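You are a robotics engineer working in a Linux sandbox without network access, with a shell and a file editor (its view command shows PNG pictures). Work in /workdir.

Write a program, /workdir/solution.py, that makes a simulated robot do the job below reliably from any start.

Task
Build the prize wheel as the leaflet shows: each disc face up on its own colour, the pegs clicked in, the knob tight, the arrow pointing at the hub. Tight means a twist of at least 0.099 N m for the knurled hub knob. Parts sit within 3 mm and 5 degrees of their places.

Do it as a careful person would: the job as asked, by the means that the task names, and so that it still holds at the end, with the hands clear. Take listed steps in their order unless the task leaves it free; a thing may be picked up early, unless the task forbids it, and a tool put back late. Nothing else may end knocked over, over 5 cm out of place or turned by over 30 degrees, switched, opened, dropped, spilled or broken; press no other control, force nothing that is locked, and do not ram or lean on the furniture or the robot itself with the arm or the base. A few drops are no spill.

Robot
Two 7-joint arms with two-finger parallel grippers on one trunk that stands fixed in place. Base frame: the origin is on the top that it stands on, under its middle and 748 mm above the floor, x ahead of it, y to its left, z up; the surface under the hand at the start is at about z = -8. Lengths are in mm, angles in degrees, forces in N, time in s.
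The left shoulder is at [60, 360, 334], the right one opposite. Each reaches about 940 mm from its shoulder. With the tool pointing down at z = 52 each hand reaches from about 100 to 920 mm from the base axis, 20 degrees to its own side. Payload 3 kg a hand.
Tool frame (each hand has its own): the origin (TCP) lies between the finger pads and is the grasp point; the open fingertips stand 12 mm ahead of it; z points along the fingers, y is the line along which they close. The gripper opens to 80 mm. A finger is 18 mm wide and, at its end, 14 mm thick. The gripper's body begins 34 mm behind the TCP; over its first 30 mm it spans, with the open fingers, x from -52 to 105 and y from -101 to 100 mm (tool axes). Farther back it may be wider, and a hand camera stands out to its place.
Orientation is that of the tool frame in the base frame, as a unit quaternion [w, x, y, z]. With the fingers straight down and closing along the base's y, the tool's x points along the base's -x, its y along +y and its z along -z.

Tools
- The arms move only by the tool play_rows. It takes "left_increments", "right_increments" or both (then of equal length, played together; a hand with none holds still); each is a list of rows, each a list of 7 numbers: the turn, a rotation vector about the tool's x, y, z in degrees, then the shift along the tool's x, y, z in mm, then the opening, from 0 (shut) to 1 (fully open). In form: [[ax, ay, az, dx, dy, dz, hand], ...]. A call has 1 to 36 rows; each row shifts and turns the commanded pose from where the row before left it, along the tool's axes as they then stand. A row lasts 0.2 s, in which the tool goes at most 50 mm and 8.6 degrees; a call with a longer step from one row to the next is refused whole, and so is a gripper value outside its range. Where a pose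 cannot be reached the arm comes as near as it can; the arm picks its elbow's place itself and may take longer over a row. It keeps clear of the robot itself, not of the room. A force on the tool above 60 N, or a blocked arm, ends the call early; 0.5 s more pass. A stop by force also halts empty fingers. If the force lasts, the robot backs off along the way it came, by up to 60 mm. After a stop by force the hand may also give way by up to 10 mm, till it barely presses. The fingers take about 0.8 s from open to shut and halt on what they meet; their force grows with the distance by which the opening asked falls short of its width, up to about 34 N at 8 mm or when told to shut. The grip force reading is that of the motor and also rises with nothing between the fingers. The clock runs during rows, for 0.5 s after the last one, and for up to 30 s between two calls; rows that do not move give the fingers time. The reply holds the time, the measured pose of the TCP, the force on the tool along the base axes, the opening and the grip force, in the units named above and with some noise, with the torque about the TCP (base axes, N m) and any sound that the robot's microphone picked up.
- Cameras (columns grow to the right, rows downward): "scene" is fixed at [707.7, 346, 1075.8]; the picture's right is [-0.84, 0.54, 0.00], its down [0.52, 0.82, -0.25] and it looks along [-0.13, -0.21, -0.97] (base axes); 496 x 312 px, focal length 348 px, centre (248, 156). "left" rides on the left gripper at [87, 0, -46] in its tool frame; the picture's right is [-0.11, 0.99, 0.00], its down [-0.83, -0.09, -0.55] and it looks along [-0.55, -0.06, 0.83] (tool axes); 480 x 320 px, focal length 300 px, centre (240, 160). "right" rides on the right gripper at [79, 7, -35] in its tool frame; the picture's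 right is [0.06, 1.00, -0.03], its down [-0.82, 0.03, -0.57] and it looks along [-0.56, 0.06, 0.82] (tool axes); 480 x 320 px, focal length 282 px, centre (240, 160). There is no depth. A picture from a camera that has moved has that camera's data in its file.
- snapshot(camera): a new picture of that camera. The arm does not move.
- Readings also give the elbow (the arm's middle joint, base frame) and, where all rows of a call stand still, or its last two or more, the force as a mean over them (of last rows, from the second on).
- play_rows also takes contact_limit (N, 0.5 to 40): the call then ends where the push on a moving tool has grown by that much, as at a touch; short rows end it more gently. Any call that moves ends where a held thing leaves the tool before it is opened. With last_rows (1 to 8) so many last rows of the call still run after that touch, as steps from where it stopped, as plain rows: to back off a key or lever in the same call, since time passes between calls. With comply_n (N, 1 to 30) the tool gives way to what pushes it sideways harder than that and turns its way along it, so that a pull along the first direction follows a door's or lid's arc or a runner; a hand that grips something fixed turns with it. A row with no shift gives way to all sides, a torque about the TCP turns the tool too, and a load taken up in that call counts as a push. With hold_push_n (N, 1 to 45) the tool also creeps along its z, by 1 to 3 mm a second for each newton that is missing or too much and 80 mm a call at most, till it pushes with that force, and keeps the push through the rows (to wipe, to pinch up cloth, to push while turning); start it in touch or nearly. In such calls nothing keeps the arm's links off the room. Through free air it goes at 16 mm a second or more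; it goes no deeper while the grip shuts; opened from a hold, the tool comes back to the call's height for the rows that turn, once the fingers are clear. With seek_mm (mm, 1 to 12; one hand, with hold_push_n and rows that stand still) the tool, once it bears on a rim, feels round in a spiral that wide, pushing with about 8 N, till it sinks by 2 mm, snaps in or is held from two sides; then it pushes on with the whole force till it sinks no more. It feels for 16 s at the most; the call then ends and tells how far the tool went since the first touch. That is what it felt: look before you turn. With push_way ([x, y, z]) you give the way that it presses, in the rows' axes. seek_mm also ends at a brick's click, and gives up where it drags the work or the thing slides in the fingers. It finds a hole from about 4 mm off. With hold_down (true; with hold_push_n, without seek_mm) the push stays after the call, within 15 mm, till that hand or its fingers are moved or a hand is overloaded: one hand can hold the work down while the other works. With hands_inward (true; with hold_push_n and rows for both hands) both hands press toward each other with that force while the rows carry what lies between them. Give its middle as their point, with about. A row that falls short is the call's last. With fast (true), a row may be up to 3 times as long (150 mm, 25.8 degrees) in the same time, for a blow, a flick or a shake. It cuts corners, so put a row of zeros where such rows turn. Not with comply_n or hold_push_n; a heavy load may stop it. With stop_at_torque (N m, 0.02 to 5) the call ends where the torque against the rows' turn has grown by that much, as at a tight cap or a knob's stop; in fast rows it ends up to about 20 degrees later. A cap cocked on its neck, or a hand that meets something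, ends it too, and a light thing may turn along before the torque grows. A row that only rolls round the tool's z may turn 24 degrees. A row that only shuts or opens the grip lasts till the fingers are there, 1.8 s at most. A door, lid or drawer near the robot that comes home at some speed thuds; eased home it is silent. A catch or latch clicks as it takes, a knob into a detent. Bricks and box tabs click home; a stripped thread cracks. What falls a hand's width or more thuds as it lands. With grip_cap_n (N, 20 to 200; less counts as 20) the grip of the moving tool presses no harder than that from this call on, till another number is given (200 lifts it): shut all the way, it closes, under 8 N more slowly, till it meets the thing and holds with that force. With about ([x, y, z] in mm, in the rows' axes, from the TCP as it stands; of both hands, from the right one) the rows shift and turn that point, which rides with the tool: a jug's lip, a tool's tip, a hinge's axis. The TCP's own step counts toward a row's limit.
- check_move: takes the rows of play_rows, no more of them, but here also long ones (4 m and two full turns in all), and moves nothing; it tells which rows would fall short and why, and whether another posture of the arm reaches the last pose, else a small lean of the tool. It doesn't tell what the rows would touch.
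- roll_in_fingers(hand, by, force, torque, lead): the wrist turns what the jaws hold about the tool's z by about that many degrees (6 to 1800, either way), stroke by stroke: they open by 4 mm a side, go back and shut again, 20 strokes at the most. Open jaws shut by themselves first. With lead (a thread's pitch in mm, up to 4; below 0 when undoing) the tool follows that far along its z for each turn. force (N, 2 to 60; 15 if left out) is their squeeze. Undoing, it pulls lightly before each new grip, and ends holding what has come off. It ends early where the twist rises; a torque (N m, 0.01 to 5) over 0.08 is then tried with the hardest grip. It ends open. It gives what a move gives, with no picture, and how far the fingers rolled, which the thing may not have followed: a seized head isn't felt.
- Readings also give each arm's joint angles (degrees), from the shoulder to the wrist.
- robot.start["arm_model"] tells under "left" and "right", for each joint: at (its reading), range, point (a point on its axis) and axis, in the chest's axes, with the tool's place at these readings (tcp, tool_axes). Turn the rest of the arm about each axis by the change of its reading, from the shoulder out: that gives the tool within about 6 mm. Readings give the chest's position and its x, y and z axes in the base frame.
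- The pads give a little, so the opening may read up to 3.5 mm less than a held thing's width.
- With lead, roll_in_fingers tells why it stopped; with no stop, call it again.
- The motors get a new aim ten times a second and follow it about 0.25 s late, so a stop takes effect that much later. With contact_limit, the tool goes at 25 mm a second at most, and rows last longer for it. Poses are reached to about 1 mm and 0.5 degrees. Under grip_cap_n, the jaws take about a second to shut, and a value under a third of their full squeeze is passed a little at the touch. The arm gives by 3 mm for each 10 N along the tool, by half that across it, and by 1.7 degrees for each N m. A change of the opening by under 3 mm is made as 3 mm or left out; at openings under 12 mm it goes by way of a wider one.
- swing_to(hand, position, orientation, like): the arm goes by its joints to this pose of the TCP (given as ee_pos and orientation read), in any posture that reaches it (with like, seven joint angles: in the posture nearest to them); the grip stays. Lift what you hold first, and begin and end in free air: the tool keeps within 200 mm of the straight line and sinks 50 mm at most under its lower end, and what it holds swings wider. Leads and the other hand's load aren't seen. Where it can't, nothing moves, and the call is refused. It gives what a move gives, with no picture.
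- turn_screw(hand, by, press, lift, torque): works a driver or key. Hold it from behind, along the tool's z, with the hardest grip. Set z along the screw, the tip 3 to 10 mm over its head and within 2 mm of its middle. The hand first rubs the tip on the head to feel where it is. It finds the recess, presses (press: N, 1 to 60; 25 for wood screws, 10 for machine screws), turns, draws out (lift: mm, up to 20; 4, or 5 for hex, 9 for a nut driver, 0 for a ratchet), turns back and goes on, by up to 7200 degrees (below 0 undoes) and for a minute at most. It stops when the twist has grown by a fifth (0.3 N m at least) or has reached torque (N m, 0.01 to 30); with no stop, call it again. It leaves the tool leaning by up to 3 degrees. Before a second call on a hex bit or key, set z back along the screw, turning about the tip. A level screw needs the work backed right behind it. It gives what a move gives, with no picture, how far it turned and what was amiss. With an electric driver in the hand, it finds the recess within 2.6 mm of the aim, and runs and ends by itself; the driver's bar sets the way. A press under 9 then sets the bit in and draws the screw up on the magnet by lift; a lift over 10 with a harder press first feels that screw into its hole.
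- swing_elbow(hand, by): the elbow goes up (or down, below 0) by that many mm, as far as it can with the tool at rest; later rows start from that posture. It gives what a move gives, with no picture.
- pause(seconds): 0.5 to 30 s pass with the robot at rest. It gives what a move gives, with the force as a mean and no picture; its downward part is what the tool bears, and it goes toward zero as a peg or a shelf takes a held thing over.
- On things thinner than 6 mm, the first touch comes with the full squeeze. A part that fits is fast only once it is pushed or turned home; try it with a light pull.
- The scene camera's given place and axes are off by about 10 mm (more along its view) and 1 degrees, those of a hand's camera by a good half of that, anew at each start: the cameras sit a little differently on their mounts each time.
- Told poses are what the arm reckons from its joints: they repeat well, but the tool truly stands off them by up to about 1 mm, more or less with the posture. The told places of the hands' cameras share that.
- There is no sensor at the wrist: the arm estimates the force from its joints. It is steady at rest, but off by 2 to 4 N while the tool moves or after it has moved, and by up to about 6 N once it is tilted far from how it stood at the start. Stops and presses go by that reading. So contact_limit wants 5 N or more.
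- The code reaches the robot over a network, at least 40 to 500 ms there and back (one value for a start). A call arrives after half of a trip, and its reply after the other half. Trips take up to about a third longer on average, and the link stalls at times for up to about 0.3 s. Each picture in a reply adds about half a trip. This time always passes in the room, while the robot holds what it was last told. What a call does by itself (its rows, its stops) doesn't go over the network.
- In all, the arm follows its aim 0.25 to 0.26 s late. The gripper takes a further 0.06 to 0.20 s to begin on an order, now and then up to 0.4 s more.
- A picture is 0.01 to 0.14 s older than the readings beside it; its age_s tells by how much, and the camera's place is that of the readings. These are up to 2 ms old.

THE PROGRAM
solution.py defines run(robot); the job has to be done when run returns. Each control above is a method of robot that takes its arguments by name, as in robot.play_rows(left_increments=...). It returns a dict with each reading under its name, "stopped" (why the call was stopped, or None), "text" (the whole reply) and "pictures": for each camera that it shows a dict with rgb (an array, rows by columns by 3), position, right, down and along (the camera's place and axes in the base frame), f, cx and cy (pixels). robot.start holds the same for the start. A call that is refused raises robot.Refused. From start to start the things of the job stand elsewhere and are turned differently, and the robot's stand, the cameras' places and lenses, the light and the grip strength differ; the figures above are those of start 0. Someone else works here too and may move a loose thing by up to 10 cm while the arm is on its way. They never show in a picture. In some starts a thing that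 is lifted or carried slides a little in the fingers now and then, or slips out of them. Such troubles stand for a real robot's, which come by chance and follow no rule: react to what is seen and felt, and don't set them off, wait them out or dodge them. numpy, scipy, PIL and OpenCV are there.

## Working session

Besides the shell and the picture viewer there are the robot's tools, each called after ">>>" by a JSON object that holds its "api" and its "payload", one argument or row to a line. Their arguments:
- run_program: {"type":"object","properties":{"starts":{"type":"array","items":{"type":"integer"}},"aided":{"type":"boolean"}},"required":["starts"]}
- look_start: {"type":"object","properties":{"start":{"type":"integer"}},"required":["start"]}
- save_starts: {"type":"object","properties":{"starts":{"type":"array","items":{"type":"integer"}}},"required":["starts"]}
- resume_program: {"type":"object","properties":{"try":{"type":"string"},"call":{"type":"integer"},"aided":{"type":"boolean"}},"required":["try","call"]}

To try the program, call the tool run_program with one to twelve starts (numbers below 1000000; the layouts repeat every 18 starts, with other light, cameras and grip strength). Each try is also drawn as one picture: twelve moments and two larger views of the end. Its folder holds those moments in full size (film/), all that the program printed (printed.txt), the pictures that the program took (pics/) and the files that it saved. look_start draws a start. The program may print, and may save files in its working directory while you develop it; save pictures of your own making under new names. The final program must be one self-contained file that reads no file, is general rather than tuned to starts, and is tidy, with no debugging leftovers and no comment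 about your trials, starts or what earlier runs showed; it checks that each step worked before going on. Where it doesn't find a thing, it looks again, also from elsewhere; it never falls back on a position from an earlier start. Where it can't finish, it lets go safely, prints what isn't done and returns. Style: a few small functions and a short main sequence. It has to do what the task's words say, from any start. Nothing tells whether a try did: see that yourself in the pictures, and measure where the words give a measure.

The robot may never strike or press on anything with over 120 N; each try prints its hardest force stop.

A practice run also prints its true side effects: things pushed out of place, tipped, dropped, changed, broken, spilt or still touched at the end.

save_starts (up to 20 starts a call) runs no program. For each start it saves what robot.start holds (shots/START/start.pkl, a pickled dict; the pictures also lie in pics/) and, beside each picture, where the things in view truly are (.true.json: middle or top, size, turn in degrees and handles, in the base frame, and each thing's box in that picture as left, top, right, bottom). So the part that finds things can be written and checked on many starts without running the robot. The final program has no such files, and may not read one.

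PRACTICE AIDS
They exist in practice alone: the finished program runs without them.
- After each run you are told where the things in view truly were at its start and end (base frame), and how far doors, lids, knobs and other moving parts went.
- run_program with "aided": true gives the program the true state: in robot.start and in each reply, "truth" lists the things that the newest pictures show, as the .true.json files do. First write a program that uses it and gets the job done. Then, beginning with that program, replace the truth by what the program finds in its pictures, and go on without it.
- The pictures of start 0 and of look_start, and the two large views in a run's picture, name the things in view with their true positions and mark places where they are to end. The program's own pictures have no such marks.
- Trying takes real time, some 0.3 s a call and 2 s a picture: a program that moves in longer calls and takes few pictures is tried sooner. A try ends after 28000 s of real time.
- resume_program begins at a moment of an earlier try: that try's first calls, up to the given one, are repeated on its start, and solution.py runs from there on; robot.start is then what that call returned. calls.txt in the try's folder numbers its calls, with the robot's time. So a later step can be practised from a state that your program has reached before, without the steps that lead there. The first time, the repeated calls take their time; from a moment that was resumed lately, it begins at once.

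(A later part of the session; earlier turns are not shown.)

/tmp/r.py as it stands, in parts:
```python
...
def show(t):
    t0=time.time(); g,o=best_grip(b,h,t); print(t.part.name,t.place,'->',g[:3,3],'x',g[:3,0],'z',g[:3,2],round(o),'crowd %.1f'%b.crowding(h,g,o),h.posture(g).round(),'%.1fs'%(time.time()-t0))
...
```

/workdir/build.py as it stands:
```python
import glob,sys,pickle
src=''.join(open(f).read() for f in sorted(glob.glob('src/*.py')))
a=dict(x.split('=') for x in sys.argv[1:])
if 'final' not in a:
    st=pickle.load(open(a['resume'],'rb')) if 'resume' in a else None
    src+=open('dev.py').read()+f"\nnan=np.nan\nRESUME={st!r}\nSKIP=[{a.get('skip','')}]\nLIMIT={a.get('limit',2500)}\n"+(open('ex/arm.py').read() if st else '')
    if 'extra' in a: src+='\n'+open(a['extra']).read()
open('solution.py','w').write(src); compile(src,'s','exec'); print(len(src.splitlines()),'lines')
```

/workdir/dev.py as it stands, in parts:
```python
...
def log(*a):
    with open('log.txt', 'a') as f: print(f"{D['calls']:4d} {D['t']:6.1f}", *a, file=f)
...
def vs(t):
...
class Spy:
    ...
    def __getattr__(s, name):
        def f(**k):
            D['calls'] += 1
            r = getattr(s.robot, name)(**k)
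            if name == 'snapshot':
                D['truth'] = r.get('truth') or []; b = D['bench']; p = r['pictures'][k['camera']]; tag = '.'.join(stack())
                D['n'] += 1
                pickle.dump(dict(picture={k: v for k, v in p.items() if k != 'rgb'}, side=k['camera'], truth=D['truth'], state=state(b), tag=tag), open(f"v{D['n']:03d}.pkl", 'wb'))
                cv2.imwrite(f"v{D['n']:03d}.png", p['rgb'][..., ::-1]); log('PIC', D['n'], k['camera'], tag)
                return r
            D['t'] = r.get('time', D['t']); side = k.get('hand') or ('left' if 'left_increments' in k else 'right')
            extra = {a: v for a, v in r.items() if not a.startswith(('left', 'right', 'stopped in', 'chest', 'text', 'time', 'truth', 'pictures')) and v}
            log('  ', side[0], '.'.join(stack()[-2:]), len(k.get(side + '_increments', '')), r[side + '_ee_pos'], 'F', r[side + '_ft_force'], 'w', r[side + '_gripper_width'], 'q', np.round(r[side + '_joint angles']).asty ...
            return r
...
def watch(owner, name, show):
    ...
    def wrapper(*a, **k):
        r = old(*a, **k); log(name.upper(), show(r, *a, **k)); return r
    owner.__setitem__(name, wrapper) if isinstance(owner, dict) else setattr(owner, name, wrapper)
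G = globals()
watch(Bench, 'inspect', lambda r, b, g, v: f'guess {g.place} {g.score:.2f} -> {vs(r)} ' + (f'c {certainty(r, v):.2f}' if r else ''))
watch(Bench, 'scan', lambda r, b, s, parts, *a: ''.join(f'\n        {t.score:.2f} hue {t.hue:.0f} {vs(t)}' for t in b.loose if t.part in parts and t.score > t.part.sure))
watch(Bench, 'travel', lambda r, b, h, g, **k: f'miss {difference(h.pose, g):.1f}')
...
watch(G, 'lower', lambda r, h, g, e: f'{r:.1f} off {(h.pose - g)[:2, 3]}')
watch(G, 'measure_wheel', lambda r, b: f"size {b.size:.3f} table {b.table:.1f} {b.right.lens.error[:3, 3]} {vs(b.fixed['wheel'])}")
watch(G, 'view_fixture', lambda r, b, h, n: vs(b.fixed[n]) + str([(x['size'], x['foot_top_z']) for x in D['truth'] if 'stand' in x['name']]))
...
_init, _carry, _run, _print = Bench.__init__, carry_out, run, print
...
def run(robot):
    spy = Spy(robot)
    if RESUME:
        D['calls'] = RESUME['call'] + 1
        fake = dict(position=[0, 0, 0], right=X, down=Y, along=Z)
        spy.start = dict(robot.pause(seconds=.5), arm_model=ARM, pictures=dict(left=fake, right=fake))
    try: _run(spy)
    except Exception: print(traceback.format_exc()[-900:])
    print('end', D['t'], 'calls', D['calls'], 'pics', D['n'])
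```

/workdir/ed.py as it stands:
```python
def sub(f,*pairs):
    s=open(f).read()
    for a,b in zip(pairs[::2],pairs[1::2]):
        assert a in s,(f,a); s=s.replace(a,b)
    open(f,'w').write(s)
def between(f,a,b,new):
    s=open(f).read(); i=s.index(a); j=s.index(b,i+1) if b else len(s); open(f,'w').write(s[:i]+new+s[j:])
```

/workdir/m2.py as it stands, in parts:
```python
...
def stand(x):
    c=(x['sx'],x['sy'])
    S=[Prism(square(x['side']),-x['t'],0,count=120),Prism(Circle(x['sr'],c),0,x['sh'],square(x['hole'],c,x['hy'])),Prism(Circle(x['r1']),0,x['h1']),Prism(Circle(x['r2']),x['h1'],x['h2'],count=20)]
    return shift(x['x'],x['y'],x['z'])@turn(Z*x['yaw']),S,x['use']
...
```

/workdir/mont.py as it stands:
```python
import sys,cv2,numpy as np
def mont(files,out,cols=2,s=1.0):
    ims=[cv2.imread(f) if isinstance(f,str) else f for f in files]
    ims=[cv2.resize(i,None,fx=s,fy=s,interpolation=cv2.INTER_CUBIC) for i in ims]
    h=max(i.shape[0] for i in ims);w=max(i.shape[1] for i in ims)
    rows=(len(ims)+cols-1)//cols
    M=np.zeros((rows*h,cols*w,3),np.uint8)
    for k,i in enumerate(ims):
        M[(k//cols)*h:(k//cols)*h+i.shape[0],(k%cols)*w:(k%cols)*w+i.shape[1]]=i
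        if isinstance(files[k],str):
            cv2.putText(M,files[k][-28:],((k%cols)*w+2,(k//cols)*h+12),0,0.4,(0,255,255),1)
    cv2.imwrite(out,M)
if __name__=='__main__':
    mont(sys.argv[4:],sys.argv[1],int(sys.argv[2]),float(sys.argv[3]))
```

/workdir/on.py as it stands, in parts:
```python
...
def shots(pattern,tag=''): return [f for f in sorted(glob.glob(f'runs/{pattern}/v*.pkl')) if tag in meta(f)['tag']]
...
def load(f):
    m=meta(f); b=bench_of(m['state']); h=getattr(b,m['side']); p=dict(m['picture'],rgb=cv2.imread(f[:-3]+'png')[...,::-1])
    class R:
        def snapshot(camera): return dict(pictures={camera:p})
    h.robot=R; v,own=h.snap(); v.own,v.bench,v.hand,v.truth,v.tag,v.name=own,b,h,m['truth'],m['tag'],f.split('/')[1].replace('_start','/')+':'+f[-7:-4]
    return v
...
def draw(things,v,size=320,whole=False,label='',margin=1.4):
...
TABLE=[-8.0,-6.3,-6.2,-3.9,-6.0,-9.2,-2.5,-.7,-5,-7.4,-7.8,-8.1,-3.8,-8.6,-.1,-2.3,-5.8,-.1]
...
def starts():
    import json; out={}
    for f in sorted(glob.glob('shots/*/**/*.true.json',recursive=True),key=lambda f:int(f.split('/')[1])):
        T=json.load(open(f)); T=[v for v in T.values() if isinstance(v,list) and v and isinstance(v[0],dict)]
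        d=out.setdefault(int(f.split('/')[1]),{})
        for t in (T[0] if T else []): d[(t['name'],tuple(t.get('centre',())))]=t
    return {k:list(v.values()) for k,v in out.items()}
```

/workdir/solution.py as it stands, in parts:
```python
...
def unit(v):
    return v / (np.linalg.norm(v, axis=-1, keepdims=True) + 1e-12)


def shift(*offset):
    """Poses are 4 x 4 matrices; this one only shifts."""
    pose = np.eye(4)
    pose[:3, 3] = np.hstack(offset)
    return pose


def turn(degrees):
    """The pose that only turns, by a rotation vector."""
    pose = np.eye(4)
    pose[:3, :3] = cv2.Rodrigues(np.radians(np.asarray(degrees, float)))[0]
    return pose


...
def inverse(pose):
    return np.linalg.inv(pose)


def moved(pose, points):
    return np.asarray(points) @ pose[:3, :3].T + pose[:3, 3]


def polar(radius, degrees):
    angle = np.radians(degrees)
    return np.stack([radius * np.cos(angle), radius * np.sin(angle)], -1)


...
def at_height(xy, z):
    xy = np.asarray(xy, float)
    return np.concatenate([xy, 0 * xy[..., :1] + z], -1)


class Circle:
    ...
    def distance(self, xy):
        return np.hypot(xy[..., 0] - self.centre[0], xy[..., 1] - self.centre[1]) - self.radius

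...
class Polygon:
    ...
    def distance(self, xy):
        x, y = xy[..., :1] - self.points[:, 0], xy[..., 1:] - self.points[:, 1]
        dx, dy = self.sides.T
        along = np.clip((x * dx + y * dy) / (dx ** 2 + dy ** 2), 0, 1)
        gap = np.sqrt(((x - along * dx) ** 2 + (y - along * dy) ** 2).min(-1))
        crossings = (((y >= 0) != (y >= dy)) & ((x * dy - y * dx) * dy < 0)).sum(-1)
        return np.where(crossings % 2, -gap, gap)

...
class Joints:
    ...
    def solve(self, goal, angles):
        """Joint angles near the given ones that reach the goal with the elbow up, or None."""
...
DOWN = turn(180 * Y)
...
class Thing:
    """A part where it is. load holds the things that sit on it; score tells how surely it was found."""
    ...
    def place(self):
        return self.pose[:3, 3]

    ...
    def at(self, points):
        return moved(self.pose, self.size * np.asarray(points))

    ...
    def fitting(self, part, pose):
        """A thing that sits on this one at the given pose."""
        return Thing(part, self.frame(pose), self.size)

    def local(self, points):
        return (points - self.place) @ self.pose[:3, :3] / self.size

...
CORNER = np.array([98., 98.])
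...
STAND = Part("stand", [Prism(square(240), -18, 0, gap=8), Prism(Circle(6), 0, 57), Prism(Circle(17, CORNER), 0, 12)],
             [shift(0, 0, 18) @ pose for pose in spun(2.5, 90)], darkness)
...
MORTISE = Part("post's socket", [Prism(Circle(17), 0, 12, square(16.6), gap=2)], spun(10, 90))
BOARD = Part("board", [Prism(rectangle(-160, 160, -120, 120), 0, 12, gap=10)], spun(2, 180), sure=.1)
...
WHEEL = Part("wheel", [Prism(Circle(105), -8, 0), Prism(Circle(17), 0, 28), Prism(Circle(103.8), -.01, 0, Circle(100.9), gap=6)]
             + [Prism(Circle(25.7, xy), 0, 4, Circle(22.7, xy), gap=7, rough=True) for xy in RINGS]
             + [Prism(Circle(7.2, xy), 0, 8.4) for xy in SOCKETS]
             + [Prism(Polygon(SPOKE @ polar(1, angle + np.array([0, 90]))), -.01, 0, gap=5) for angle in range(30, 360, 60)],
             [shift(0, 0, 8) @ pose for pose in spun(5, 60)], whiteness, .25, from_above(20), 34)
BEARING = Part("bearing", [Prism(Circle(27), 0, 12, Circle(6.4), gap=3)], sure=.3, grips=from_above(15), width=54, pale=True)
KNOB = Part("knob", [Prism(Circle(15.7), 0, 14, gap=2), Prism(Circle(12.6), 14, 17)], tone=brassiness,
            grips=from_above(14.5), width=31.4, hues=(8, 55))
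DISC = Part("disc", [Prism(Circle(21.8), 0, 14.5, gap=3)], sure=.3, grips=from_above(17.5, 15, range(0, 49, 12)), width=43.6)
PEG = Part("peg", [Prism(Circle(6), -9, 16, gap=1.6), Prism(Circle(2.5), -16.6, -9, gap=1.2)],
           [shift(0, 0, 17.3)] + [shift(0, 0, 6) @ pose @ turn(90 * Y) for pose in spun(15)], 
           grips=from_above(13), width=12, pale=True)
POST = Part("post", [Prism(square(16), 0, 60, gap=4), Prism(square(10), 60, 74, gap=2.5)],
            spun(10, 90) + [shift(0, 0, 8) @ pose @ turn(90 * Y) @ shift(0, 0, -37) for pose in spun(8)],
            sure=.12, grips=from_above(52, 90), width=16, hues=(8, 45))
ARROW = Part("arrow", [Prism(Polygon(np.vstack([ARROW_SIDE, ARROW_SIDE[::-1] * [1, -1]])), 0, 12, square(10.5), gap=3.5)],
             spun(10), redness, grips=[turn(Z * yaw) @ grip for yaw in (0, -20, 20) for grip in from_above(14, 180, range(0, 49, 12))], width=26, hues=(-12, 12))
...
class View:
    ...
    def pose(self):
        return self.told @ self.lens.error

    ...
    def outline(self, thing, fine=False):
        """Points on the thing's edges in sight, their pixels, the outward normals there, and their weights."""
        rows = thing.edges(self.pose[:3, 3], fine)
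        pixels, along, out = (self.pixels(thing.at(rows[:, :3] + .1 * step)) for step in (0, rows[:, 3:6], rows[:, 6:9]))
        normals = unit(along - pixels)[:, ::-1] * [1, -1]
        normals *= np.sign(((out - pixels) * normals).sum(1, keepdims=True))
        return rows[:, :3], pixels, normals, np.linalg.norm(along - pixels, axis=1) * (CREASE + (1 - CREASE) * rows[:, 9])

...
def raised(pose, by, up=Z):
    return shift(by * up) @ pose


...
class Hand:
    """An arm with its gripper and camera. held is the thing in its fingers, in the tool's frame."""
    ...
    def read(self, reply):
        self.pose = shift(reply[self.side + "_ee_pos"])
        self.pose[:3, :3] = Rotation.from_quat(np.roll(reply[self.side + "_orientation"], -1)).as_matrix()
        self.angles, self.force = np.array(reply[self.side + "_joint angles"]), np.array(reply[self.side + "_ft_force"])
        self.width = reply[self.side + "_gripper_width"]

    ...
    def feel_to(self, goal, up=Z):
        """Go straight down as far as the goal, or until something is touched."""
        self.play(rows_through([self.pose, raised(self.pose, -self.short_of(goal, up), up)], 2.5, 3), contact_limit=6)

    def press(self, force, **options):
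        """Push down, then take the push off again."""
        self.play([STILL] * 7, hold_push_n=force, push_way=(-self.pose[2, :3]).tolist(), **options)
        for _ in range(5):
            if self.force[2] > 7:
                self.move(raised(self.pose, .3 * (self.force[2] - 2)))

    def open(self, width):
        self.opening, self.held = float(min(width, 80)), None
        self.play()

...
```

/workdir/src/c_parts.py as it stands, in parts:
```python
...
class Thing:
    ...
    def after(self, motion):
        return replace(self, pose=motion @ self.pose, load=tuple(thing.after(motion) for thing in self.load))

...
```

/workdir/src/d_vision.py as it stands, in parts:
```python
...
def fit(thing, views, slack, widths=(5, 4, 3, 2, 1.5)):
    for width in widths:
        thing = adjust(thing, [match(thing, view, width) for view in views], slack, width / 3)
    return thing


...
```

```bash
cd /workdir && cat > /tmp/e7.py <<'E'
from ed import *
sub('dev.py',"        r = old(*a, **k); log(name.upper(), show(r, *a, **k)); return r\n","""        r = old(*a, **k)
        try: log(name.upper(), show(r, *a, **k))
        except Exception as e: log(name.upper(), 'LOGFAIL', repr(e))
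        return r
""","{b.right.lens.error[:3, 3]} {vs(b.fixed['wheel'])}","{b.right.lens.error[:3, 3]} {vs(b.loose[0])}","format_exc()[-900:]","format_exc()[-500:]")
E
./py /tmp/e7.py; cat > fake.py <<'E'
# crude offline world for smoke tests: ./py fake.py layout [slip=part:n] [flip=1]
import pickle,glob,os,time,sys
import on
LAY=int(sys.argv[1]); OPT=dict(x.split('=') for x in sys.argv[2:]); T=on.starts()[LAY]; TB=on.TABLE[LAY%18]
st=on.START; src=open('solution.py').read(); d=f'/tmp/dry{LAY}'; os.system(f'rm -rf {d}; mkdir {d}'); os.chdir(d)
exec(compile(src,'/workdir/solution.py','exec'))
get=lambda n:[t for t in T if n in t['name']]
s=get('stand')[0]['size'][0]/240; W=[]; COL=dict(red=(190,30,25),orange=(225,105,30),yellow=(220,175,30),green=(30,120,55),blue=(45,70,150),purple=(100,50,130))
def add(part,xy,z,yaw,col,pre=np.eye(4)):
    t=Thing(part,shift(xy[0],xy[1],z)@turn(Z*yaw)@pre,s); t.col=col; W.append(t); return t
x=get('stand')[0]; stand=add(STAND,x['centre'],TB+18*s,x['yaw'],(50,48,42)); mort=stand.fitting(MORTISE,shift(CORNER,0)@turn(225*Z)); mort.col=(190,140,50); W.append(mort)
x=get('six-col')[0]; wheel=add(WHEEL,x['centre'],TB+20.2*s,x['yaw'],(170,120,60)); add(BOARD,(x['centre'][0]+45,x['centre'][1]),TB,0,(205,150,85)); add(BOARD,(545,350),TB,0,(205,150,85))
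c=np.array(x['centre'][:2]); add(BEARING,c+(170,70),TB+12.2*s,0,(215,195,160)); add(KNOB,c+(175,-10),TB+12.2*s,0,(170,115,20)); add(POST,c+(165,-75),TB+12.2*s,20,(160,110,55))
lev=lambda xy:TB+12.2*s*(abs(xy[0]-545)<160*s and abs(xy[1]-350)<120*s)
for x in get('disc'): add(DISC,x['centre'],lev(x['centre']),0,COL[x['name'].split()[0]],shift(0,0,14.5*s)@DOWN if 'flip' in OPT and 'blue' in x['name'] else np.eye(4))
for i in range(6): add(PEG,(585+50*(i%3),285+100*(i//3)),TB+12.2*s+(17.3 if i<4 else 6)*s,70*i,(215,195,160),turn(90*Y*(i>3)))
x=get('arrow')[0]; add(ARROW,x['centre'],lev(x['centre']),x['yaw'],(200,35,25))
def render(C,p):
    im=np.zeros((640,960,3),np.uint8); im[:]=(150,150,110); eye=C[:3,3]; Ci=inverse(C)
    def poly(P,col):
        q=moved(Ci,P)
        if q[:,2].max()<5: return
        if q[:,2].min()<5:
            o=[]
            for a,b in zip(q,np.roll(q,-1,0)):
                if a[2]>=5:o.append(a)
                if (a[2]>=5)!=(b[2]>=5): o.append(a+(b-a)*(5-a[2])/(b[2]-a[2]))
            q=np.array(o)
        cv2.fillPoly(im,[(((q[:,:2]/q[:,2:]*p['f']+[p['cx'],p['cy']])*2-.5)*8).astype(np.int32)],[int(c) for c in col],cv2.LINE_8,3)
    rim=lambda o:o.points if isinstance(o,Polygon) else o.rim(max(1,o.radius/6))[0]
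    for t in sorted(W,key=lambda t:(t.part is not BOARD,t.part is not STAND,t.at(t.part.skin)[:,2].min())):
        e=t.local(eye); prisms=sorted(t.part.prisms,key=lambda q:q.top*(1 if e[2]>0 else -1))
        for k,q in enumerate(prisms):
            col=np.array(t.col,float); xy=rim(q.outline)
            if t.part is WHEEL and k: col=np.array((35,30,25) if q.top>20 else (190,140,50) if q.top>5 else (235,220,200),float)
            if t.part is STAND and k: col=np.array((170,165,150.))
            for a,b in zip(xy,np.roll(xy,-1,0)):
                n=unit(np.array([b[1]-a[1],a[0]-b[0]]))
                if n@(e[:2]-a)>0 and q.top-q.foot>.1: poly(t.at([(*a,q.foot),(*b,q.foot),(*b,q.top),(*a,q.top)]),col*(.78+.12*n[0]))
            z=q.top if e[2]>q.top else q.foot
            if q.foot<e[2]<q.top: continue
            if q.hole and t.part is WHEEL: h=rim(q.hole); poly(t.at(at_height(np.vstack([xy,xy[:1],h[:1],h[::-1]]),z)),col)
            else:
                poly(t.at(at_height(xy,z)),col)
                if q.hole: poly(t.at(at_height(rim(q.hole),z)),col*.4)
            if t.part is WHEEL and not k:
                for i,cc in enumerate(COL.values()): poly(t.at(at_height(np.vstack([(0,0),polar(104,60*i+np.arange(-30,31,5))]),0)),cc)
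            if t.part is DISC and z: poly(t.at(at_height(Circle(10).rim(6)[0],z)),(240,225,200))
    im=cv2.resize(im,(480,320),interpolation=cv2.INTER_AREA); return np.clip(im+np.random.randn(*im.shape)*2,0,255).astype(np.uint8)
class R:
    start=st; Refused=KeyError
    def __init__(s): s.h={k:Hand(s,k) for k in('left','right')}; s.t=0; s.own={}; s.slip=OPT.get('slip','').split(',')
    def reply(s,side,**k):
        h=s.h[side]; return dict({side+'_ee_pos':h.pose[:3,3].round(1),side+'_orientation':np.roll(Rotation.from_matrix(h.pose[:3,:3]).as_quat(),1),side+'_joint angles':h.angles,side+'_ft_force':[0,0,0],side+'_gripper_width':h.width,'stopped':None,'time':s.t},**k)
    def floor(s,t):
        if t.part in (BEARING,WHEEL,KNOB) and np.linalg.norm((t.place-stand.place)[:2])<4: return stand.place[2]+t.size*{BEARING:1.2,WHEEL:13.3,KNOB:50}[t.part]
        if t.part is ARROW and np.linalg.norm((t.place-mort.place)[:2])<4: return stand.place[2]+60*t.size
        return max([lev(t.middle),TB]+[o.at([0,0,o.part.prisms[0].top])[2] for o in W if o is not t and o.part in (STAND,WHEEL,BOARD) and o.part.prisms[0].outline.distance(o.local(t.middle)[:2])<0])
    def gap(s,t): return t.at(t.part.skin)[:,2].min()-s.floor(t)
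    def play_rows(s,**k):
        side='left' if 'left_increments' in k else 'right'; h=s.h[side]; s.t+=.6; m=3 if k.get('fast') else 1
        for r in k[side+'_increments']:
            assert np.linalg.norm(r[:3])<=8.6*m and np.linalg.norm(r[3:6])<=50*m+1e-9 and 0<=r[6]<=1,r
            new=h.pose@shift(r[3:6])@turn(r[:3]); t=s.own.get(side); s.t+=.2
            if t: t.pose=new@inverse(h.pose)@t.pose
            h.pose=new; q=h.joints.solve(h.pose,h.angles)
            if q is None: log('UNREACHABLE',h.pose[:3,3])
            else: h.angles=q
            if t and r[6]>0:
                del s.own[side]
                if t not in s.own.values(): t.pose=raised(t.pose,-s.gap(t))
            elif t and m>1 and t.part.name in s.slip and s.gap(t)>30 and abs(r[3])+abs(r[4])>20:
                s.slip.remove(t.part.name); del s.own[side]; h.width=0
                if t.part in (POST,PEG): t.pose=shift(t.place)@turn(40*Z)@turn(90*Y)
                t.pose=raised(t.pose,-s.gap(t)); return s.reply(side,stopped='the held thing left the tool')
            elif t and 'contact_limit' in k and s.gap(t)<0:
                g=s.gap(t); t.pose=raised(t.pose,-g); h.pose=raised(h.pose,-g); return s.reply(side,stopped='touch')
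            if not t and r[6]==0 and h.width>0:
                for o in W:
                    if o.part.width and o.distance(moved(h.pose,[[0,0,8],[0,5,8],[0,10,8],[5,0,8],[-5,0,8]])).min()<0: s.own[side]=o
            h.width=s.own[side].part.width*s.own[side].size if side in s.own else r[6]*80
        return s.reply(side,heard='snap' if k.get('hold_push_n',0)>40 else None)
    def roll_in_fingers(s,hand,**k): return s.reply(hand,stopped='the twist rose')
    def pause(s,**k): return dict(s.reply('left'),**s.reply('right'))
    def swing_to(s,hand,position,orientation,like): s.h[hand].angles=np.array(like); s.h[hand].pose[:3,3]=position; return s.reply(hand)
    def snapshot(s,camera):
        h=s.h[camera]; C=h.pose@h.mount; p=st['pictures'][camera]
        return dict(pictures={camera:dict(p,rgb=render(C,p),position=C[:3,3],right=C[:3,0],down=C[:3,1],along=C[:3,2])})
if 'fold' in OPT:
    tb=traceback.format_exc
run(R()); _print('cpu',round(time.process_time()),[(t.part.name[:2],*np.round(t.place-stand.place).astype(int).tolist()) for t in W if t.part.width])
E
python3 build.py limit=1900; (timeout 560 ./py fake.py 9 flip=1 > /tmp/a.txt 2>&1 &  timeout 560 ./py fake.py 10 slip=bearing,wheel,post,disc > /tmp/b.txt 2>&1; wait); tail -20 /tmp/a.txt /tmp/b.txt
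```

```text
1445 linestail: option used in invalid context -- 2
```

```bash
cd /workdir && tail -n 14 /tmp/a.txt /tmp/b.txt | cut -c1-400; grep -c UNREACH /tmp/dry9/log.txt /tmp/dry10/log.txt
```

```text
==> /tmp/a.txt <==
Mishap: the spindle is not to be seen
Mishap: the spindle is not to be seen
Mishap: the spindle is not to be seen
Mishap: the spindle is not to be seen
Mishap: the spindle is not to be seen
Not done: bearing, wheel, knob, disc, peg, post, arrow
end 158.79999999999941 calls 109 pics 45
cpu 36 [('wh', -75, -251, 2), ('be', 0, 0, 1), ('kn', 100, -261, -5), ('po', 90, -326, -5), ('di', -33, 278, -5), ('di', -15, 388, -5), ('di', -82, 183, -5), ('di', -137, 357, -17), ('di', -98, 272, 8), ('di', -17, 184, -5), ('pe', 60, 222, 11), ('pe', 110, 222, 11), ('pe', 160, 222, 11), ('pe', 60, 322, 11), ('pe', 110, 322, 0), ('pe', 160, 322, 0), ('ar', -265, 285, -17)]

==> /tmp/b.txt <==
Mishap: the bearing slipped out of the fingers
Mishap: the spindle is not to be seen
Mishap: the spindle is not to be seen
Mishap: the spindle is not to be seen
Mishap: the spindle is not to be seen
Mishap: the spindle is not to be seen
Not done: bearing, wheel, knob, disc, peg, post, arrow
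end 182.39999999999822 calls 133 pics 53
cpu 36 [('wh', -2, -285, 2), ('be', 0, 0, 1), ('kn', 173, -295, -5), ('po', 163, -360, -5), ('di', -152, 352, -17), ('di', 19, 243, -5), ('di', 22, 320, -5), ('di', -64, 229, -17), ('di', 45, 457, -17), ('di', -40, 379, -17), ('pe', 160, 260, 11), ('pe', 210, 260, 11), ('pe', 260, 260, 11), ('pe', 160, 360, 11), ('pe', 210, 360, 0), ('pe', 260, 360, 0), ('ar', 90, 386, -5)]
/tmp/dry9/log.txt:2
/tmp/dry10/log.txt:2
```

```bash
cd /workdir && sed -i "s/^def render(C,p):/up=stand.fitting(Part('x',[Prism(Circle(6),13,48),Prism(Circle(3.7),48,57)]),np.eye(4)); up.col=(170,165,150); W.append(up)\ndef render(C,p):/" fake.py; cat > smoke.sh <<'E'
#!/bin/bash
cd /workdir; timeout 570 ./py fake.py $1 > /tmp/a.txt 2>&1 &
timeout 570 ./py fake.py $2 > /tmp/b.txt 2>&1; wait; for f in a b; do uniq -c /tmp/$f.txt | tail -n 14 | cut -c4-400; done
E
chmod +x smoke.sh; ./smoke.sh "9 flip=1" "10 slip=bearing,wheel,post,disc";  grep -A1 UNREACH /tmp/dry9/log.txt | grep -v "^--" | cut -c1-120 | head
```

```text
   1 end 714.600000000023 calls 530 pics 134
   1 cpu 105 [('wh', 0, 0, 20), ('be', 0, 0, 1), ('kn', 0, 0, 47), ('po', -57, 117, 0), ('di', -11, 59, 20), ('di', -45, -39, 20), ('di', 12, -59, 20), ('di', -57, 20, 20), ('di', 57, -19, 20), ('di', 46, 39, 20), ('pe', -87, -17, 36), ('pe', -29, -84, 36), ('pe', 87, 17, 36), ('pe', 58, -67, 36), ('pe', -58, 67, 36), ('pe', 29, 83, 36), ('ar', -57, 117, 57)]
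   1 Mishap: the bearing slipped out of the fingers
   1 Mishap: the wheel slipped out of the fingers
   1 Mishap: the disc slipped out of the fingers
   1 Mishap: the post slipped out of the fingers
   1 end 803.6000000000372 calls 620 pics 164
   1 cpu 153 [('wh', 0, 0, 20), ('be', 0, 0, 1), ('kn', 0, 0, 47), ('po', -93, 93, 0), ('di', -53, -30, 20), ('di', 53, -30, 20), ('di', 53, 30, 20), ('di', 0, -60, 20), ('di', 0, 60, 20), ('di', -52, 30, 20), ('pe', -89, 0, 36), ('pe', 45, -77, 36), ('pe', 89, 0, 36), ('pe', -44, -77, 36), ('pe', -44, 77, 36), ('pe', 44, 77, 36), ('ar', -93, 92, 57)]
```

>>> {"api": "run_program", "payload": {
  "starts": [18,19,24,27],
  "aided": true
}}

```text
start 18: the program ran to its end; ended at 1329 s after 739 calls; force stops 0; side effects: none; picture: runs/019_start18/film.png
truly, at the start (base frame, mm): prize wheel stand middle [511.0, 15.0, 30.0], turned 95.0 degrees; nylon bearing middle [642.0, -191.0, 11.0], turned 160.0 degrees; six-colour prize wheel middle [468.0, -267.0, 23.0], turned -127.0 degrees; red prize disc middle [514.0, 432.0, 12.0], turned 16.0 degrees; yellow prize disc middle [407.0, 376.0, 12.0], turned 111.0 degrees; green prize disc middle [480.0, 348.0, 12.0], turned 98.0 degrees; orange prize disc middle [368.0, 284.0, 12.0], turned 136.0 degrees; blue prize disc middle [426.0, 438.0, 12.0], turned 64.0 degrees; purple prize disc middle [430.0, 264.0, 12.0], turned -127.0 degrees; pointer post middle [631.0, -354.0, 42.0], turned -149.0 degrees; arrow pointer middle [589.0, 513.0, -2.0], turned 98.0 degrees; rim peg middle [568.0, 172.0, -2.0], turned -73.0 degrees; rim peg middle [571.0, 255.0, 22.0], turned 24.0 degrees; rim peg middle [592.0, 339.0, 22.0], turned 128.0 degrees; rim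 peg middle [695.0, 117.0, -2.0], turned -157.0 degrees; rim peg middle [657.0, 219.0, 10.0], turned 156.0 degrees
truly, at the end (base frame, mm): prize wheel stand middle [510.0, 17.0, 30.0], turned 95.0 degrees; six-colour prize wheel middle [510.0, 17.0, 42.0], turned -20.0 degrees; red prize disc middle [571.0, -5.0, 39.0], turned 12.0 degrees; yellow prize disc middle [559.0, 59.0, 39.0], turned 136.0 degrees; green prize disc middle [498.0, 80.0, 39.0], turned 65.0 degrees; orange prize disc middle [449.0, 38.0, 39.0], turned -14.0 degrees; blue prize disc middle [461.0, -26.0, 39.0], turned 58.0 degrees; purple prize disc middle [521.0, -47.0, 39.0], turned 148.0 degrees; pointer post middle [403.0, 108.0, 49.0], turned -131.0 degrees; arrow pointer middle [511.0, 278.0, 11.0], turned 10.0 degrees; rim peg middle [604.0, 34.0, 50.0], turned -110.0 degrees; rim peg middle [478.0, -73.0, 50.0], turned 48.0 degrees; rim peg middle [448.0, 90.0, 50.0], turned 173.0 degrees; rim peg middle [542.0, 107.0, 51.0], turned 146.0 degrees; rim peg middle [416.0, -1.0, 50.0], turned 70.0 degrees; knurled hub knob middle [510.0, 17.0, 70.0], turned 8.0 degrees
Mishap: the disc is no longer where it was
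Mishap: the fingers met something beside the peg
Mishap: a place is out of reach
Mishap: a place is out of reach
Mishap: a place is out of reach
Mishap: a place is out of reach
Mishap: a place is out of reach
Not done: arrow
end 1329.2 calls 739 pics 176

start 19: the program ran to its end; ended at 956 s after 568 calls; force stops 2, the hardest at 61 N; side effects: none; picture: runs/019_start19/film.png
truly, at the start (base frame, mm): prize wheel stand middle [484.0, 28.0, 31.0], turned 85.0 degrees; nylon bearing middle [636.0, -234.0, 12.0], turned 112.0 degrees; six-colour prize wheel middle [467.0, -273.0, 24.0], turned 39.0 degrees; red prize disc middle [379.0, 351.0, 8.0], turned -119.0 degrees; yellow prize disc middle [510.0, 326.0, 13.0], turned -144.0 degrees; green prize disc middle [411.0, 271.0, 13.0], turned -175.0 degrees; orange prize disc middle [373.0, 459.0, 1.0], turned 58.0 degrees; blue prize disc middle [507.0, 442.0, 13.0], turned -6.0 degrees; purple prize disc middle [486.0, 250.0, 13.0], turned 25.0 degrees; pointer post middle [598.0, -398.0, 43.0], turned -158.0 degrees; arrow pointer middle [616.0, 503.0, 0.0], turned -155.0 degrees; rim peg middle [563.0, 177.0, 0.0], turned 12.0 degrees; rim peg middle [569.0, 262.0, 11.0], turned 135.0 degrees; rim peg middle [620.0, 385.0, 11.0], turned 94.0 degrees; rim peg middle [628.0, 163.0, 0.0], turned 6.0 degrees; rim peg middle [695.0, 243.0, 11.0], turned 114.0 degrees
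truly, at the end (base frame, mm): prize wheel stand middle [484.0, 28.0, 31.0], turned 85.0 degrees; six-colour prize wheel middle [484.0, 28.0, 43.0], turned 115.0 degrees; red prize disc middle [458.0, 86.0, 40.0], turned -150.0 degrees; yellow prize disc middle [421.0, 34.0, 40.0], turned -29.0 degrees; green prize disc middle [447.0, -24.0, 40.0], turned 76.0 degrees; orange prize disc middle [512.0, -30.0, 40.0], turned 37.0 degrees; blue prize disc middle [548.0, 22.0, 40.0], turned -43.0 degrees; purple prize disc middle [521.0, 80.0, 40.0], turned 47.0 degrees; pointer post middle [598.0, -398.0, 43.0], turned -158.0 degrees; arrow pointer middle [616.0, 503.0, 0.0], turned -155.0 degrees; rim peg middle [563.0, 177.0, 0.0], turned 12.0 degrees; rim peg middle [569.0, 262.0, 12.0], turned 135.0 degrees; rim peg middle [557.0, 477.0, 0.0], turned -106.0 degrees; rim peg middle [628.0, 163.0, 0.0], turned 6.0 degrees; rim peg middle [695.0, 243.0, 12.0], turned 114.0 degrees; rim peg middle [475.0, -181.0, 12.0], turned 91.0 degrees
Mishap: the peg is no longer where it was
Mishap: the peg did not click in
Mishap: the peg did not click in
Mishap: the peg did not click in
Mishap: the peg did not click in
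Not done: peg, post, arrow
end 956.4 calls 568 pics 103

start 24: the program ran to its end; ended at 1932 s after 920 calls; force stops 1, the hardest at 73 N; side effects: none; picture: runs/019_start24/film.png
truly, at the start (base frame, mm): prize wheel stand middle [445.0, 131.0, 33.0], turned -95.0 degrees; nylon bearing middle [684.0, 29.0, 3.0], turned -61.0 degrees; six-colour prize wheel middle [515.0, -205.0, 26.0], turned -46.0 degrees; red prize disc middle [334.0, 380.0, 12.0], turned 41.0 degrees; yellow prize disc middle [385.0, 309.0, 16.0], turned 149.0 degrees; green prize disc middle [493.0, 421.0, 16.0], turned 109.0 degrees; orange prize disc middle [336.0, 485.0, 11.0], turned 175.0 degrees; blue prize disc middle [467.0, 308.0, 16.0], turned 2.0 degrees; purple prize disc middle [464.0, 484.0, 16.0], turned -84.0 degrees; pointer post middle [673.0, -270.0, 44.0], turned 100.0 degrees; arrow pointer middle [618.0, 512.0, 14.0], turned -62.0 degrees; rim peg middle [532.0, 312.0, 14.0], turned 150.0 degrees; rim peg middle [564.0, 334.0, 25.0], turned 174.0 degrees; rim peg middle [576.0, 416.0, 14.0], turned -162.0 degrees; rim peg middle [616.0, 294.0, 14.0], turned 139.0 degrees; rim peg middle [612.0, 348.0, 27.0], turned -14.0 degrees
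truly, at the end (base frame, mm): prize wheel stand middle [448.0, 126.0, 33.0], turned -98.0 degrees; six-colour prize wheel middle [448.0, 126.0, 44.0], turned 5.0 degrees; red prize disc middle [508.0, 131.0, 41.0], turned -12.0 degrees; yellow prize disc middle [473.0, 180.0, 41.0], turned 129.0 degrees; green prize disc middle [412.0, 175.0, 41.0], turned -111.0 degrees; orange prize disc middle [388.0, 120.0, 41.0], turned -176.0 degrees; blue prize disc middle [422.0, 71.0, 41.0], turned -24.0 degrees; purple prize disc middle [482.0, 76.0, 41.0], turned 178.0 degrees; pointer post middle [527.0, 22.0, 50.0], turned 129.0 degrees; arrow pointer middle [521.0, 29.0, 78.0], turned -47.0 degrees; knurled hub knob middle [448.0, 126.0, 70.0], turned 161.0 degrees; wheel parts board middle [497.0, 398.0, 8.0], turned 87.0 degrees; blue station plug middle [496.0, -397.0, 3.0], turned 95.0 degrees; green station plug middle [493.0, -358.0, 3.0], turned -85.0 degrees; red station plug middle [416.0, 569.0, 3.0], turned -103.0 degrees; yellow station plug middle [408.0, 599.0, 3.0], turned 93.0 degrees
Mishap: the disc is no longer where it was
Mishap: the arrow did not go home
Mishap: no arrow is to be seen
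Mishap: no arrow is to be seen
Mishap: no arrow is to be seen
    try: _run(spy)
         ~~~~^^^^^
  File "solution.py", line 1338, in run
    if not carry_out(bench, *step):
           ~~~~~~~~~^^^^^^^^^^^^^^
  File "solution.py", line 1431, in carry_out
    return _carry(b, part, done, work)
  File "solution.py", line 1322, in carry_out
    if is_done(bench):
       ~~~~~~~^^^^^^^
  File "solution.py", line 1429, in done
    if D['t'] > LIMIT: raise SystemError('time limit')
                       ^^^^^^^^^^^^^^^^^^^^^^^^^^^^^^^
SystemError: time limit

end 1932.1 calls 920 pics 234

start 27: the program ran to its end; ended at 1550 s after 876 calls; force stops 1, the hardest at 60 N; side effects: none; picture: runs/019_start27/film.png
truly, at the start (base frame, mm): prize wheel stand middle [525.0, 63.0, 28.0], turned 71.0 degrees; nylon bearing middle [593.0, -189.0, 10.0], turned -74.0 degrees; six-colour prize wheel middle [450.0, -188.0, 21.0], turned -19.0 degrees; red prize disc middle [492.0, 341.0, 11.0], turned -90.0 degrees; yellow prize disc middle [510.0, 451.0, 11.0], turned -11.0 degrees; green prize disc middle [443.0, 246.0, 11.0], turned -21.0 degrees; orange prize disc middle [388.0, 420.0, 11.0], turned 161.0 degrees; blue prize disc middle [427.0, 335.0, 11.0], turned -135.0 degrees; purple prize disc middle [508.0, 247.0, 11.0], turned 9.0 degrees; pointer post middle [541.0, -348.0, 39.0], turned -54.0 degrees; arrow pointer middle [260.0, 348.0, -2.0], turned 42.0 degrees; rim peg middle [605.0, 214.0, -2.0], turned -39.0 degrees; rim peg middle [631.0, 312.0, 10.0], turned 81.0 degrees; rim peg middle [574.0, 395.0, 20.0], turned 169.0 degrees; rim peg middle [703.0, 246.0, -2.0], turned 115.0 degrees; rim peg middle [714.0, 302.0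, -2.0], turned 95.0 degrees
truly, at the end (base frame, mm): prize wheel stand middle [524.0, 62.0, 28.0], turned 68.0 degrees; six-colour prize wheel middle [524.0, 62.0, 39.0], turned 111.0 degrees; red prize disc middle [502.0, 118.0, 37.0], turned -90.0 degrees; yellow prize disc middle [465.0, 71.0, 37.0], turned 144.0 degrees; green prize disc middle [486.0, 15.0, 37.0], turned 1.0 degrees; orange prize disc middle [545.0, 6.0, 37.0], turned 136.0 degrees; blue prize disc middle [583.0, 52.0, 37.0], turned -114.0 degrees; purple prize disc middle [562.0, 108.0, 37.0], turned 29.0 degrees; pointer post middle [541.0, -348.0, 39.0], turned -54.0 degrees; arrow pointer middle [260.0, 348.0, -2.0], turned 42.0 degrees; rim peg middle [618.0, 198.0, -2.0], turned -60.0 degrees; rim peg middle [441.0, 30.0, 47.0], turned 125.0 degrees; rim peg middle [510.0, -26.0, 47.0], turned -97.0 degrees; rim peg middle [607.0, 93.0, 47.0], turned 96.0 degrees; rim peg middle [714.0, 302.0, -2.0], turned 95.0 degrees; rim peg middle [593.0, 6.0, 47.0], turned 98.0 degrees
Mishap: the disc is no longer where it was
Mishap: the peg cannot be taken from above
Mishap: the peg cannot be taken from above
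Mishap: the peg cannot be taken from above
Mishap: the peg cannot be taken from above
Mishap: the fingers met something beside the peg
Mishap: the peg cannot be taken from above
Not done: peg, post, arrow
end 1549.8 calls 876 pics 205
```

```bash
cd /workdir && cat > key.sh <<'E'
#!/bin/bash
# key.sh run marker [pattern]
sed -n "/$2/,\$p" runs/$1/log.txt | grep "${3:-INSPECT\|BEST\|PRINT\|LOWER\|HOVER\|heard\|PICK}" | sed 's/, / /g; s/  */ /g; s/\[ /[/g; s/ \]/]/g; s/guess \[[^]]*\]//' | cut -c1-${W:-150}
E
chmod +x key.sh; echo 18; ./key.sh 019_start18 post_stands | head -16; echo 24;  W=175 ./key.sh 019_start24 post_stands "INSPECT\|BEST\|PRINT\|LOWER\|HOVER\|heard\|PICK\|press\|let_go.open\|force" | head -32
```

```text
18
 674 1225.2 INSPECT  0.27 -> post [631. -353.3 4.6] tilt 0 ERR [-0. 0.7 0.3] true tilt 0 pointe c 0.24
 674 1225.2 BEST_GRIP [631. -353.3 57.6] x [-0.9 -0.5 -0.] open 30 crowd 0.1 z [0. 0. -1.]
 682 1237.6 PICK held [0.7 0. 53.4] [0.7 179.9 0.6]
 684 1241.8 HOVER goal [402.8 108.2 64.4] x [-0.7 -0.8 0.] crowd 0.2 held [0.3 -0.2 53.4] post [401.8 107.3 54.9] tilt 0 ERR [-0.3 1.3 0.6] true tilt 
 688 1247.5 LOWER 0.8 off [0.5 0.6]
 703 1273.1 INSPECT  0.53 -> arrow [588. 521.9 -7.9] tilt 0 ERR [0.5 -0.6 0.2] true tilt 0 arrow c 0.50
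 703 1273.1 BEST_GRIP [588. 521.9 6.4] x [-0.2 -1. -0.] open 41 crowd 0.2 z [0. 0. -1.]
 711 1283.3 PICK held [-0.2 0. 14.6] [177.3 -31.3 -0.3]
 711 1283.3 PRINT Mishap: a place is out of reach
 716 1290.5 PRINT Mishap: a place is out of reach
 721 1297.9 PRINT Mishap: a place is out of reach
 728 1308.6 PRINT Mishap: a place is out of reach
 733 1315.9 PRINT Mishap: a place is out of reach
 734 1317.2 PRINT Not done: arrow
 739 1329.2 PRINT end 1329.2 calls 739 pics 176
24
 724 1417.1 INSPECT  0.30 -> post [672.7 -270.1 8.2] tilt 0 ERR [-0.3 -0.1 -0.9] true tilt 0 pointe c 0.30
 724 1417.1 BEST_GRIP [672.7 -270.1 57.3] x [0.2 -1. -0.] open 29 crowd 0.3 z [-0. 0. -1.]
 732 1431.1 PICK held [-0.1 0. 49.2] [-127.2 126.9 0.]
 734 1434.4 HOVER goal [526.9 22.3 63.3] x [0.6 -0.8 0.] crowd 3.7 held [-0.2 -0.4 49.2] post [527.9 23.5 59.7] tilt 0 ERR [-0.1 0.5 -0.4] true tilt 0 pointe
 738 1440.8 LOWER 1.0 off [-0. 0.3]
 739 1442.4 r let_go.open 1 [527.0 22.6 64.3] F [-0.2 -2.7 -0.7] w 24.1 q [4 114 -5 32 -85] {'stops so': '1 the hardest at 73 N'}
 755 1472.5 INSPECT  0.47 -> arrow [622.3 503.5 8.2] tilt 0 ERR [0. -0.6 -0.1] true tilt 0 arrow c 0.38
 755 1472.5 BEST_GRIP [622.3 503.5 21.4] x [-0.5 0.9 -0.] open 39 crowd 0.8 z [0. -0. -1.]
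 763 1485.8 PICK held [-0.2 0. 13.8] [179.9 0.5 -0.1]
 765 1489.7 HOVER goal [524.7 24.2 84.6] x [-0.6 0.8 -0.] crowd 0.1 held [-0.7 0.4 13.8] arrow [524.7 21.9 110.7] tilt 0 ERR [1.4 0.1 0.3] true tilt 0 arrow 
 769 1495.4 LOWER 14.5 off [0.5 0.]
 770 1512.7 l seat.press 7 [526.2 22.9 98.8] F [0.7 2.8 7.7] w 23.0 q [12 122 -10 33 -12] {'the left': '[0.2 -1.1 -0.1]' 'stops so': '1 the hardest at 73 N'}
 771 1513.7 l press.move 1 [526.0 22.7 99.0] F [1.3 2.6 4.8] w 23.0 q [12 122 -10 33 -11] {'stops so': '1 the hardest at 73 N'}
 772 1530.7 l seat.press 7 [525.1 22.2 98.8] F [3.0 2.6 8.6] w 23.0 q [12 122 -10 33 -12] {'the left': '[-0.9 -0.3 0.0]' 'stops so': '1 the hardest at 73 N'}
 773 1531.7 l press.move 1 [524.0 23.3 99.1] F [1.8 0.4 5.9] w 23.0 q [12 122 -10 33 -11] {'stops so': '1 the hardest at 73 N'}
 773 1531.7 PRINT Mishap: the arrow did not go home
 780 1541.4 HOVER goal [526.1 23.9 84.6] x [-0.6 0.8 -0.] crowd 0.1 held [0.1 -0.7 13.8] arrow [525.5 22. 111.3] tilt 0 ERR [0.1 0.2 -0.1] true tilt 0 arrow 
 784 1547.2 LOWER 13.0 off [0.5 -0.8]
 785 1558.6 l seat.press 7 [527.6 22.7 85.4] F [1.9 2.0 1.3] w 23.0 q [17 121 -14 32 -11] {'stopped': 'it sank and bears again or is held from two sides; the commanded pose' '
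 786 1560.2 l let_go.open 1 [527.6 22.7 85.3] F [2.2 2.3 -0.1] w 32.0 q [17 121 -14 32 -11] {'stops so': '1 the hardest at 73 N'}
 817 1640.0 PRINT Mishap: no arrow is to be seen
 844 1720.3 INSPECT  0.21 -> None 
 848 1728.4 INSPECT  0.16 -> None 
 867 1780.3 INSPECT  0.15 -> None 
 867 1780.3 PRINT Mishap: no arrow is to be seen
 885 1830.3 INSPECT  0.17 -> None 
 898 1865.1 INSPECT  0.19 -> None 
 919 1919.9 PRINT Mishap: no arrow is to be seen
 920 1932.1 PRINT try: _run(spy)
 920 1932.1 PRINT end 1932.1 calls 920 pics 234
```

```bash
cd /workdir && W=165 ./key.sh 019_start19 pegs_are_in "INSPECT\|BEST\|PRINT\|LOWER\|HOVER\|heard\|PICK\|peg.press\|grip.open\|force" | head -30
```

```text
 293 603.9 INSPECT  0.42 -> peg [619.2 384.8 12.2] tilt 90 ERR [-0.8 -0.2 0.2] true tilt 90 rim pe c 0.36
 293 603.9 BEST_GRIP [612.4 384.3 20.] x [-1. -0.1 -0.] open 22 crowd 0.4 z [0. 0. -1.]
 295 607.2 PRINT Mishap: the peg is no longer where it was
 310 637.4 INSPECT  0.46 -> peg [669.1 332.9 23.5] tilt 0 ERR [-25.9 89.9 11.5] true tilt 90 rim pe c 0.44
 310 637.4 BEST_GRIP [669.1 332.9 36.5] x [-0.7 0.7 -0.] open 26 crowd 0.1 z [0. -0. -1.]
 317 647.3 l grip.open 1 [669.6 333.1 36.8] F [-1.7 -0.6 1.1] w 10.8 q [12 112 -14 31 -33] 
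 318 648.5 PICK held [-0. 0. 13.3] [68.8 166.2 0.5]
 320 652.4 HOVER goal [474.8 -62.2 64.] x [-0.6 0.8 0.] crowd 0.2 held [-3.2 -0.2 13.3] peg [477.9 -67.7 74.7] tilt 0 ERR [-85.1 -244.7 74.7] true tilt 90 rim pe
 324 657.5 LOWER 5.5 off [0.2 0.1]
 325 659.4 l place_peg.press 7 [477.8 -64.4 51.3] F [-5.3 3.5 37.0] w 11.5 q [17 116 -21 31 10] 
 332 666.7 LOWER -3.8 off [0.3 0.9]
 333 668.7 l place_peg.press 7 [478.9 -61.3 50.9] F [-5.4 11.9 44.7] w 11.5 q [17 116 -21 31 10] 
 340 676.0 LOWER -3.5 off [-0.1 0.]
 341 678.0 l place_peg.press 7 [480.7 -64.6 50.9] F [-5.3 8.9 43.3] w 11.5 q [18 115 -20 32 9] 
 348 685.3 LOWER -3.2 off [-0.9 -0.2]
 349 687.2 l place_peg.press 7 [480.0 -63.0 51.5] F [-4.8 8.7 43.4] w 11.5 q [18 116 -20 31 8] 
 356 694.5 LOWER -3.4 off [-0.7 0.2]
 357 696.5 l place_peg.press 7 [478.3 -64.1 51.6] F [-7.4 11.6 44.6] w 11.5 q [17 116 -20 31 9] 
 364 703.8 LOWER -2.9 off [-0.3 0.1]
 365 705.8 l place_peg.press 7 [480.5 -65.3 51.6] F [-5.6 10.2 45.5] w 11.5 q [17 115 -20 32 8] 
 372 713.1 LOWER -3.1 off [-0.5 -0.3]
 373 715.1 l place_peg.press 7 [477.0 -60.7 51.6] F [-5.2 11.3 46.7] w 11.5 q [17 116 -20 31 9] 
 376 717.3 PRINT Mishap: the peg did not click in
 383 726.7 HOVER goal [469.5 -67.4 64.1] x [-0.9 -0.4 0.] crowd 0.3 held [-4.3 0.6 13.3] peg [473.6 -63.2 74.3] tilt 1 ERR [-89.4 -240.2 74.3] true tilt 90 rim pe
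 387 731.8 LOWER -2.4 off [0.2 0.7]
 388 733.7 l place_peg.press 7 [474.6 -68.2 50.9] F [-4.5 10.9 45.5] w 11.5 q [16 116 -18 31 82] 
 395 741.0 LOWER -2.8 off [-0.4 0.5]
 396 743.0 l place_peg.press 7 [472.8 -68.9 51.6] F [-7.4 10.0 43.3] w 11.5 q [15 116 -18 31 82] 
 403 750.3 LOWER -3.7 off [-0.1 -0.1]
 404 752.3 l place_peg.press 7 [475.4 -67.7 51.6] F [-5.7 11.5 43.4] w 11.5 q [15 116 -17 31 81] 
```

```bash
cd /workdir && sed -i "s/'left', 'right', 'stopped in',/'left', 'right', 'stopped in', 'stops so',/" dev.py; cat > /tmp/r.py <<'E'
from on import *
ims=[]
for f in shots('019_start19','place_peg.hover')[:3]+shots('019_start18','place_peg.hover')[:2]+shots('019_start24','place_peg.hover')[:2]+shots('019_start27','place_peg.hover')[:1]:
    v=load(f); t=fit(v.hand.held,[v.own],(1,1,0)); v.own.name=v.name; ims.append(draw([t],v.own,250,False,f'\n{v.hand.held.place}\n{t.place}',2.6))
for f in shots('019_start24','fit_arrow.hover')[:2]:
    v=load(f); t=fit(v.hand.held,[v.own],(1,1,0)); v.own.name=v.name; ims.append(draw([t.after(v.hand.pose),v.bench.fixed['post']],v,250,False,'',1))
for f in shots('019_start24','arrow_points')[4:6]:
    v=load(f); ims.append(draw([v.bench.fixed['post'],v.bench.fixed['post'].fitting(ARROW,shift(0,0,60))],v,250))
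mont(ims,'/tmp/m.png',4)
E
./py /tmp/r.py
```

```text
(no output)
```

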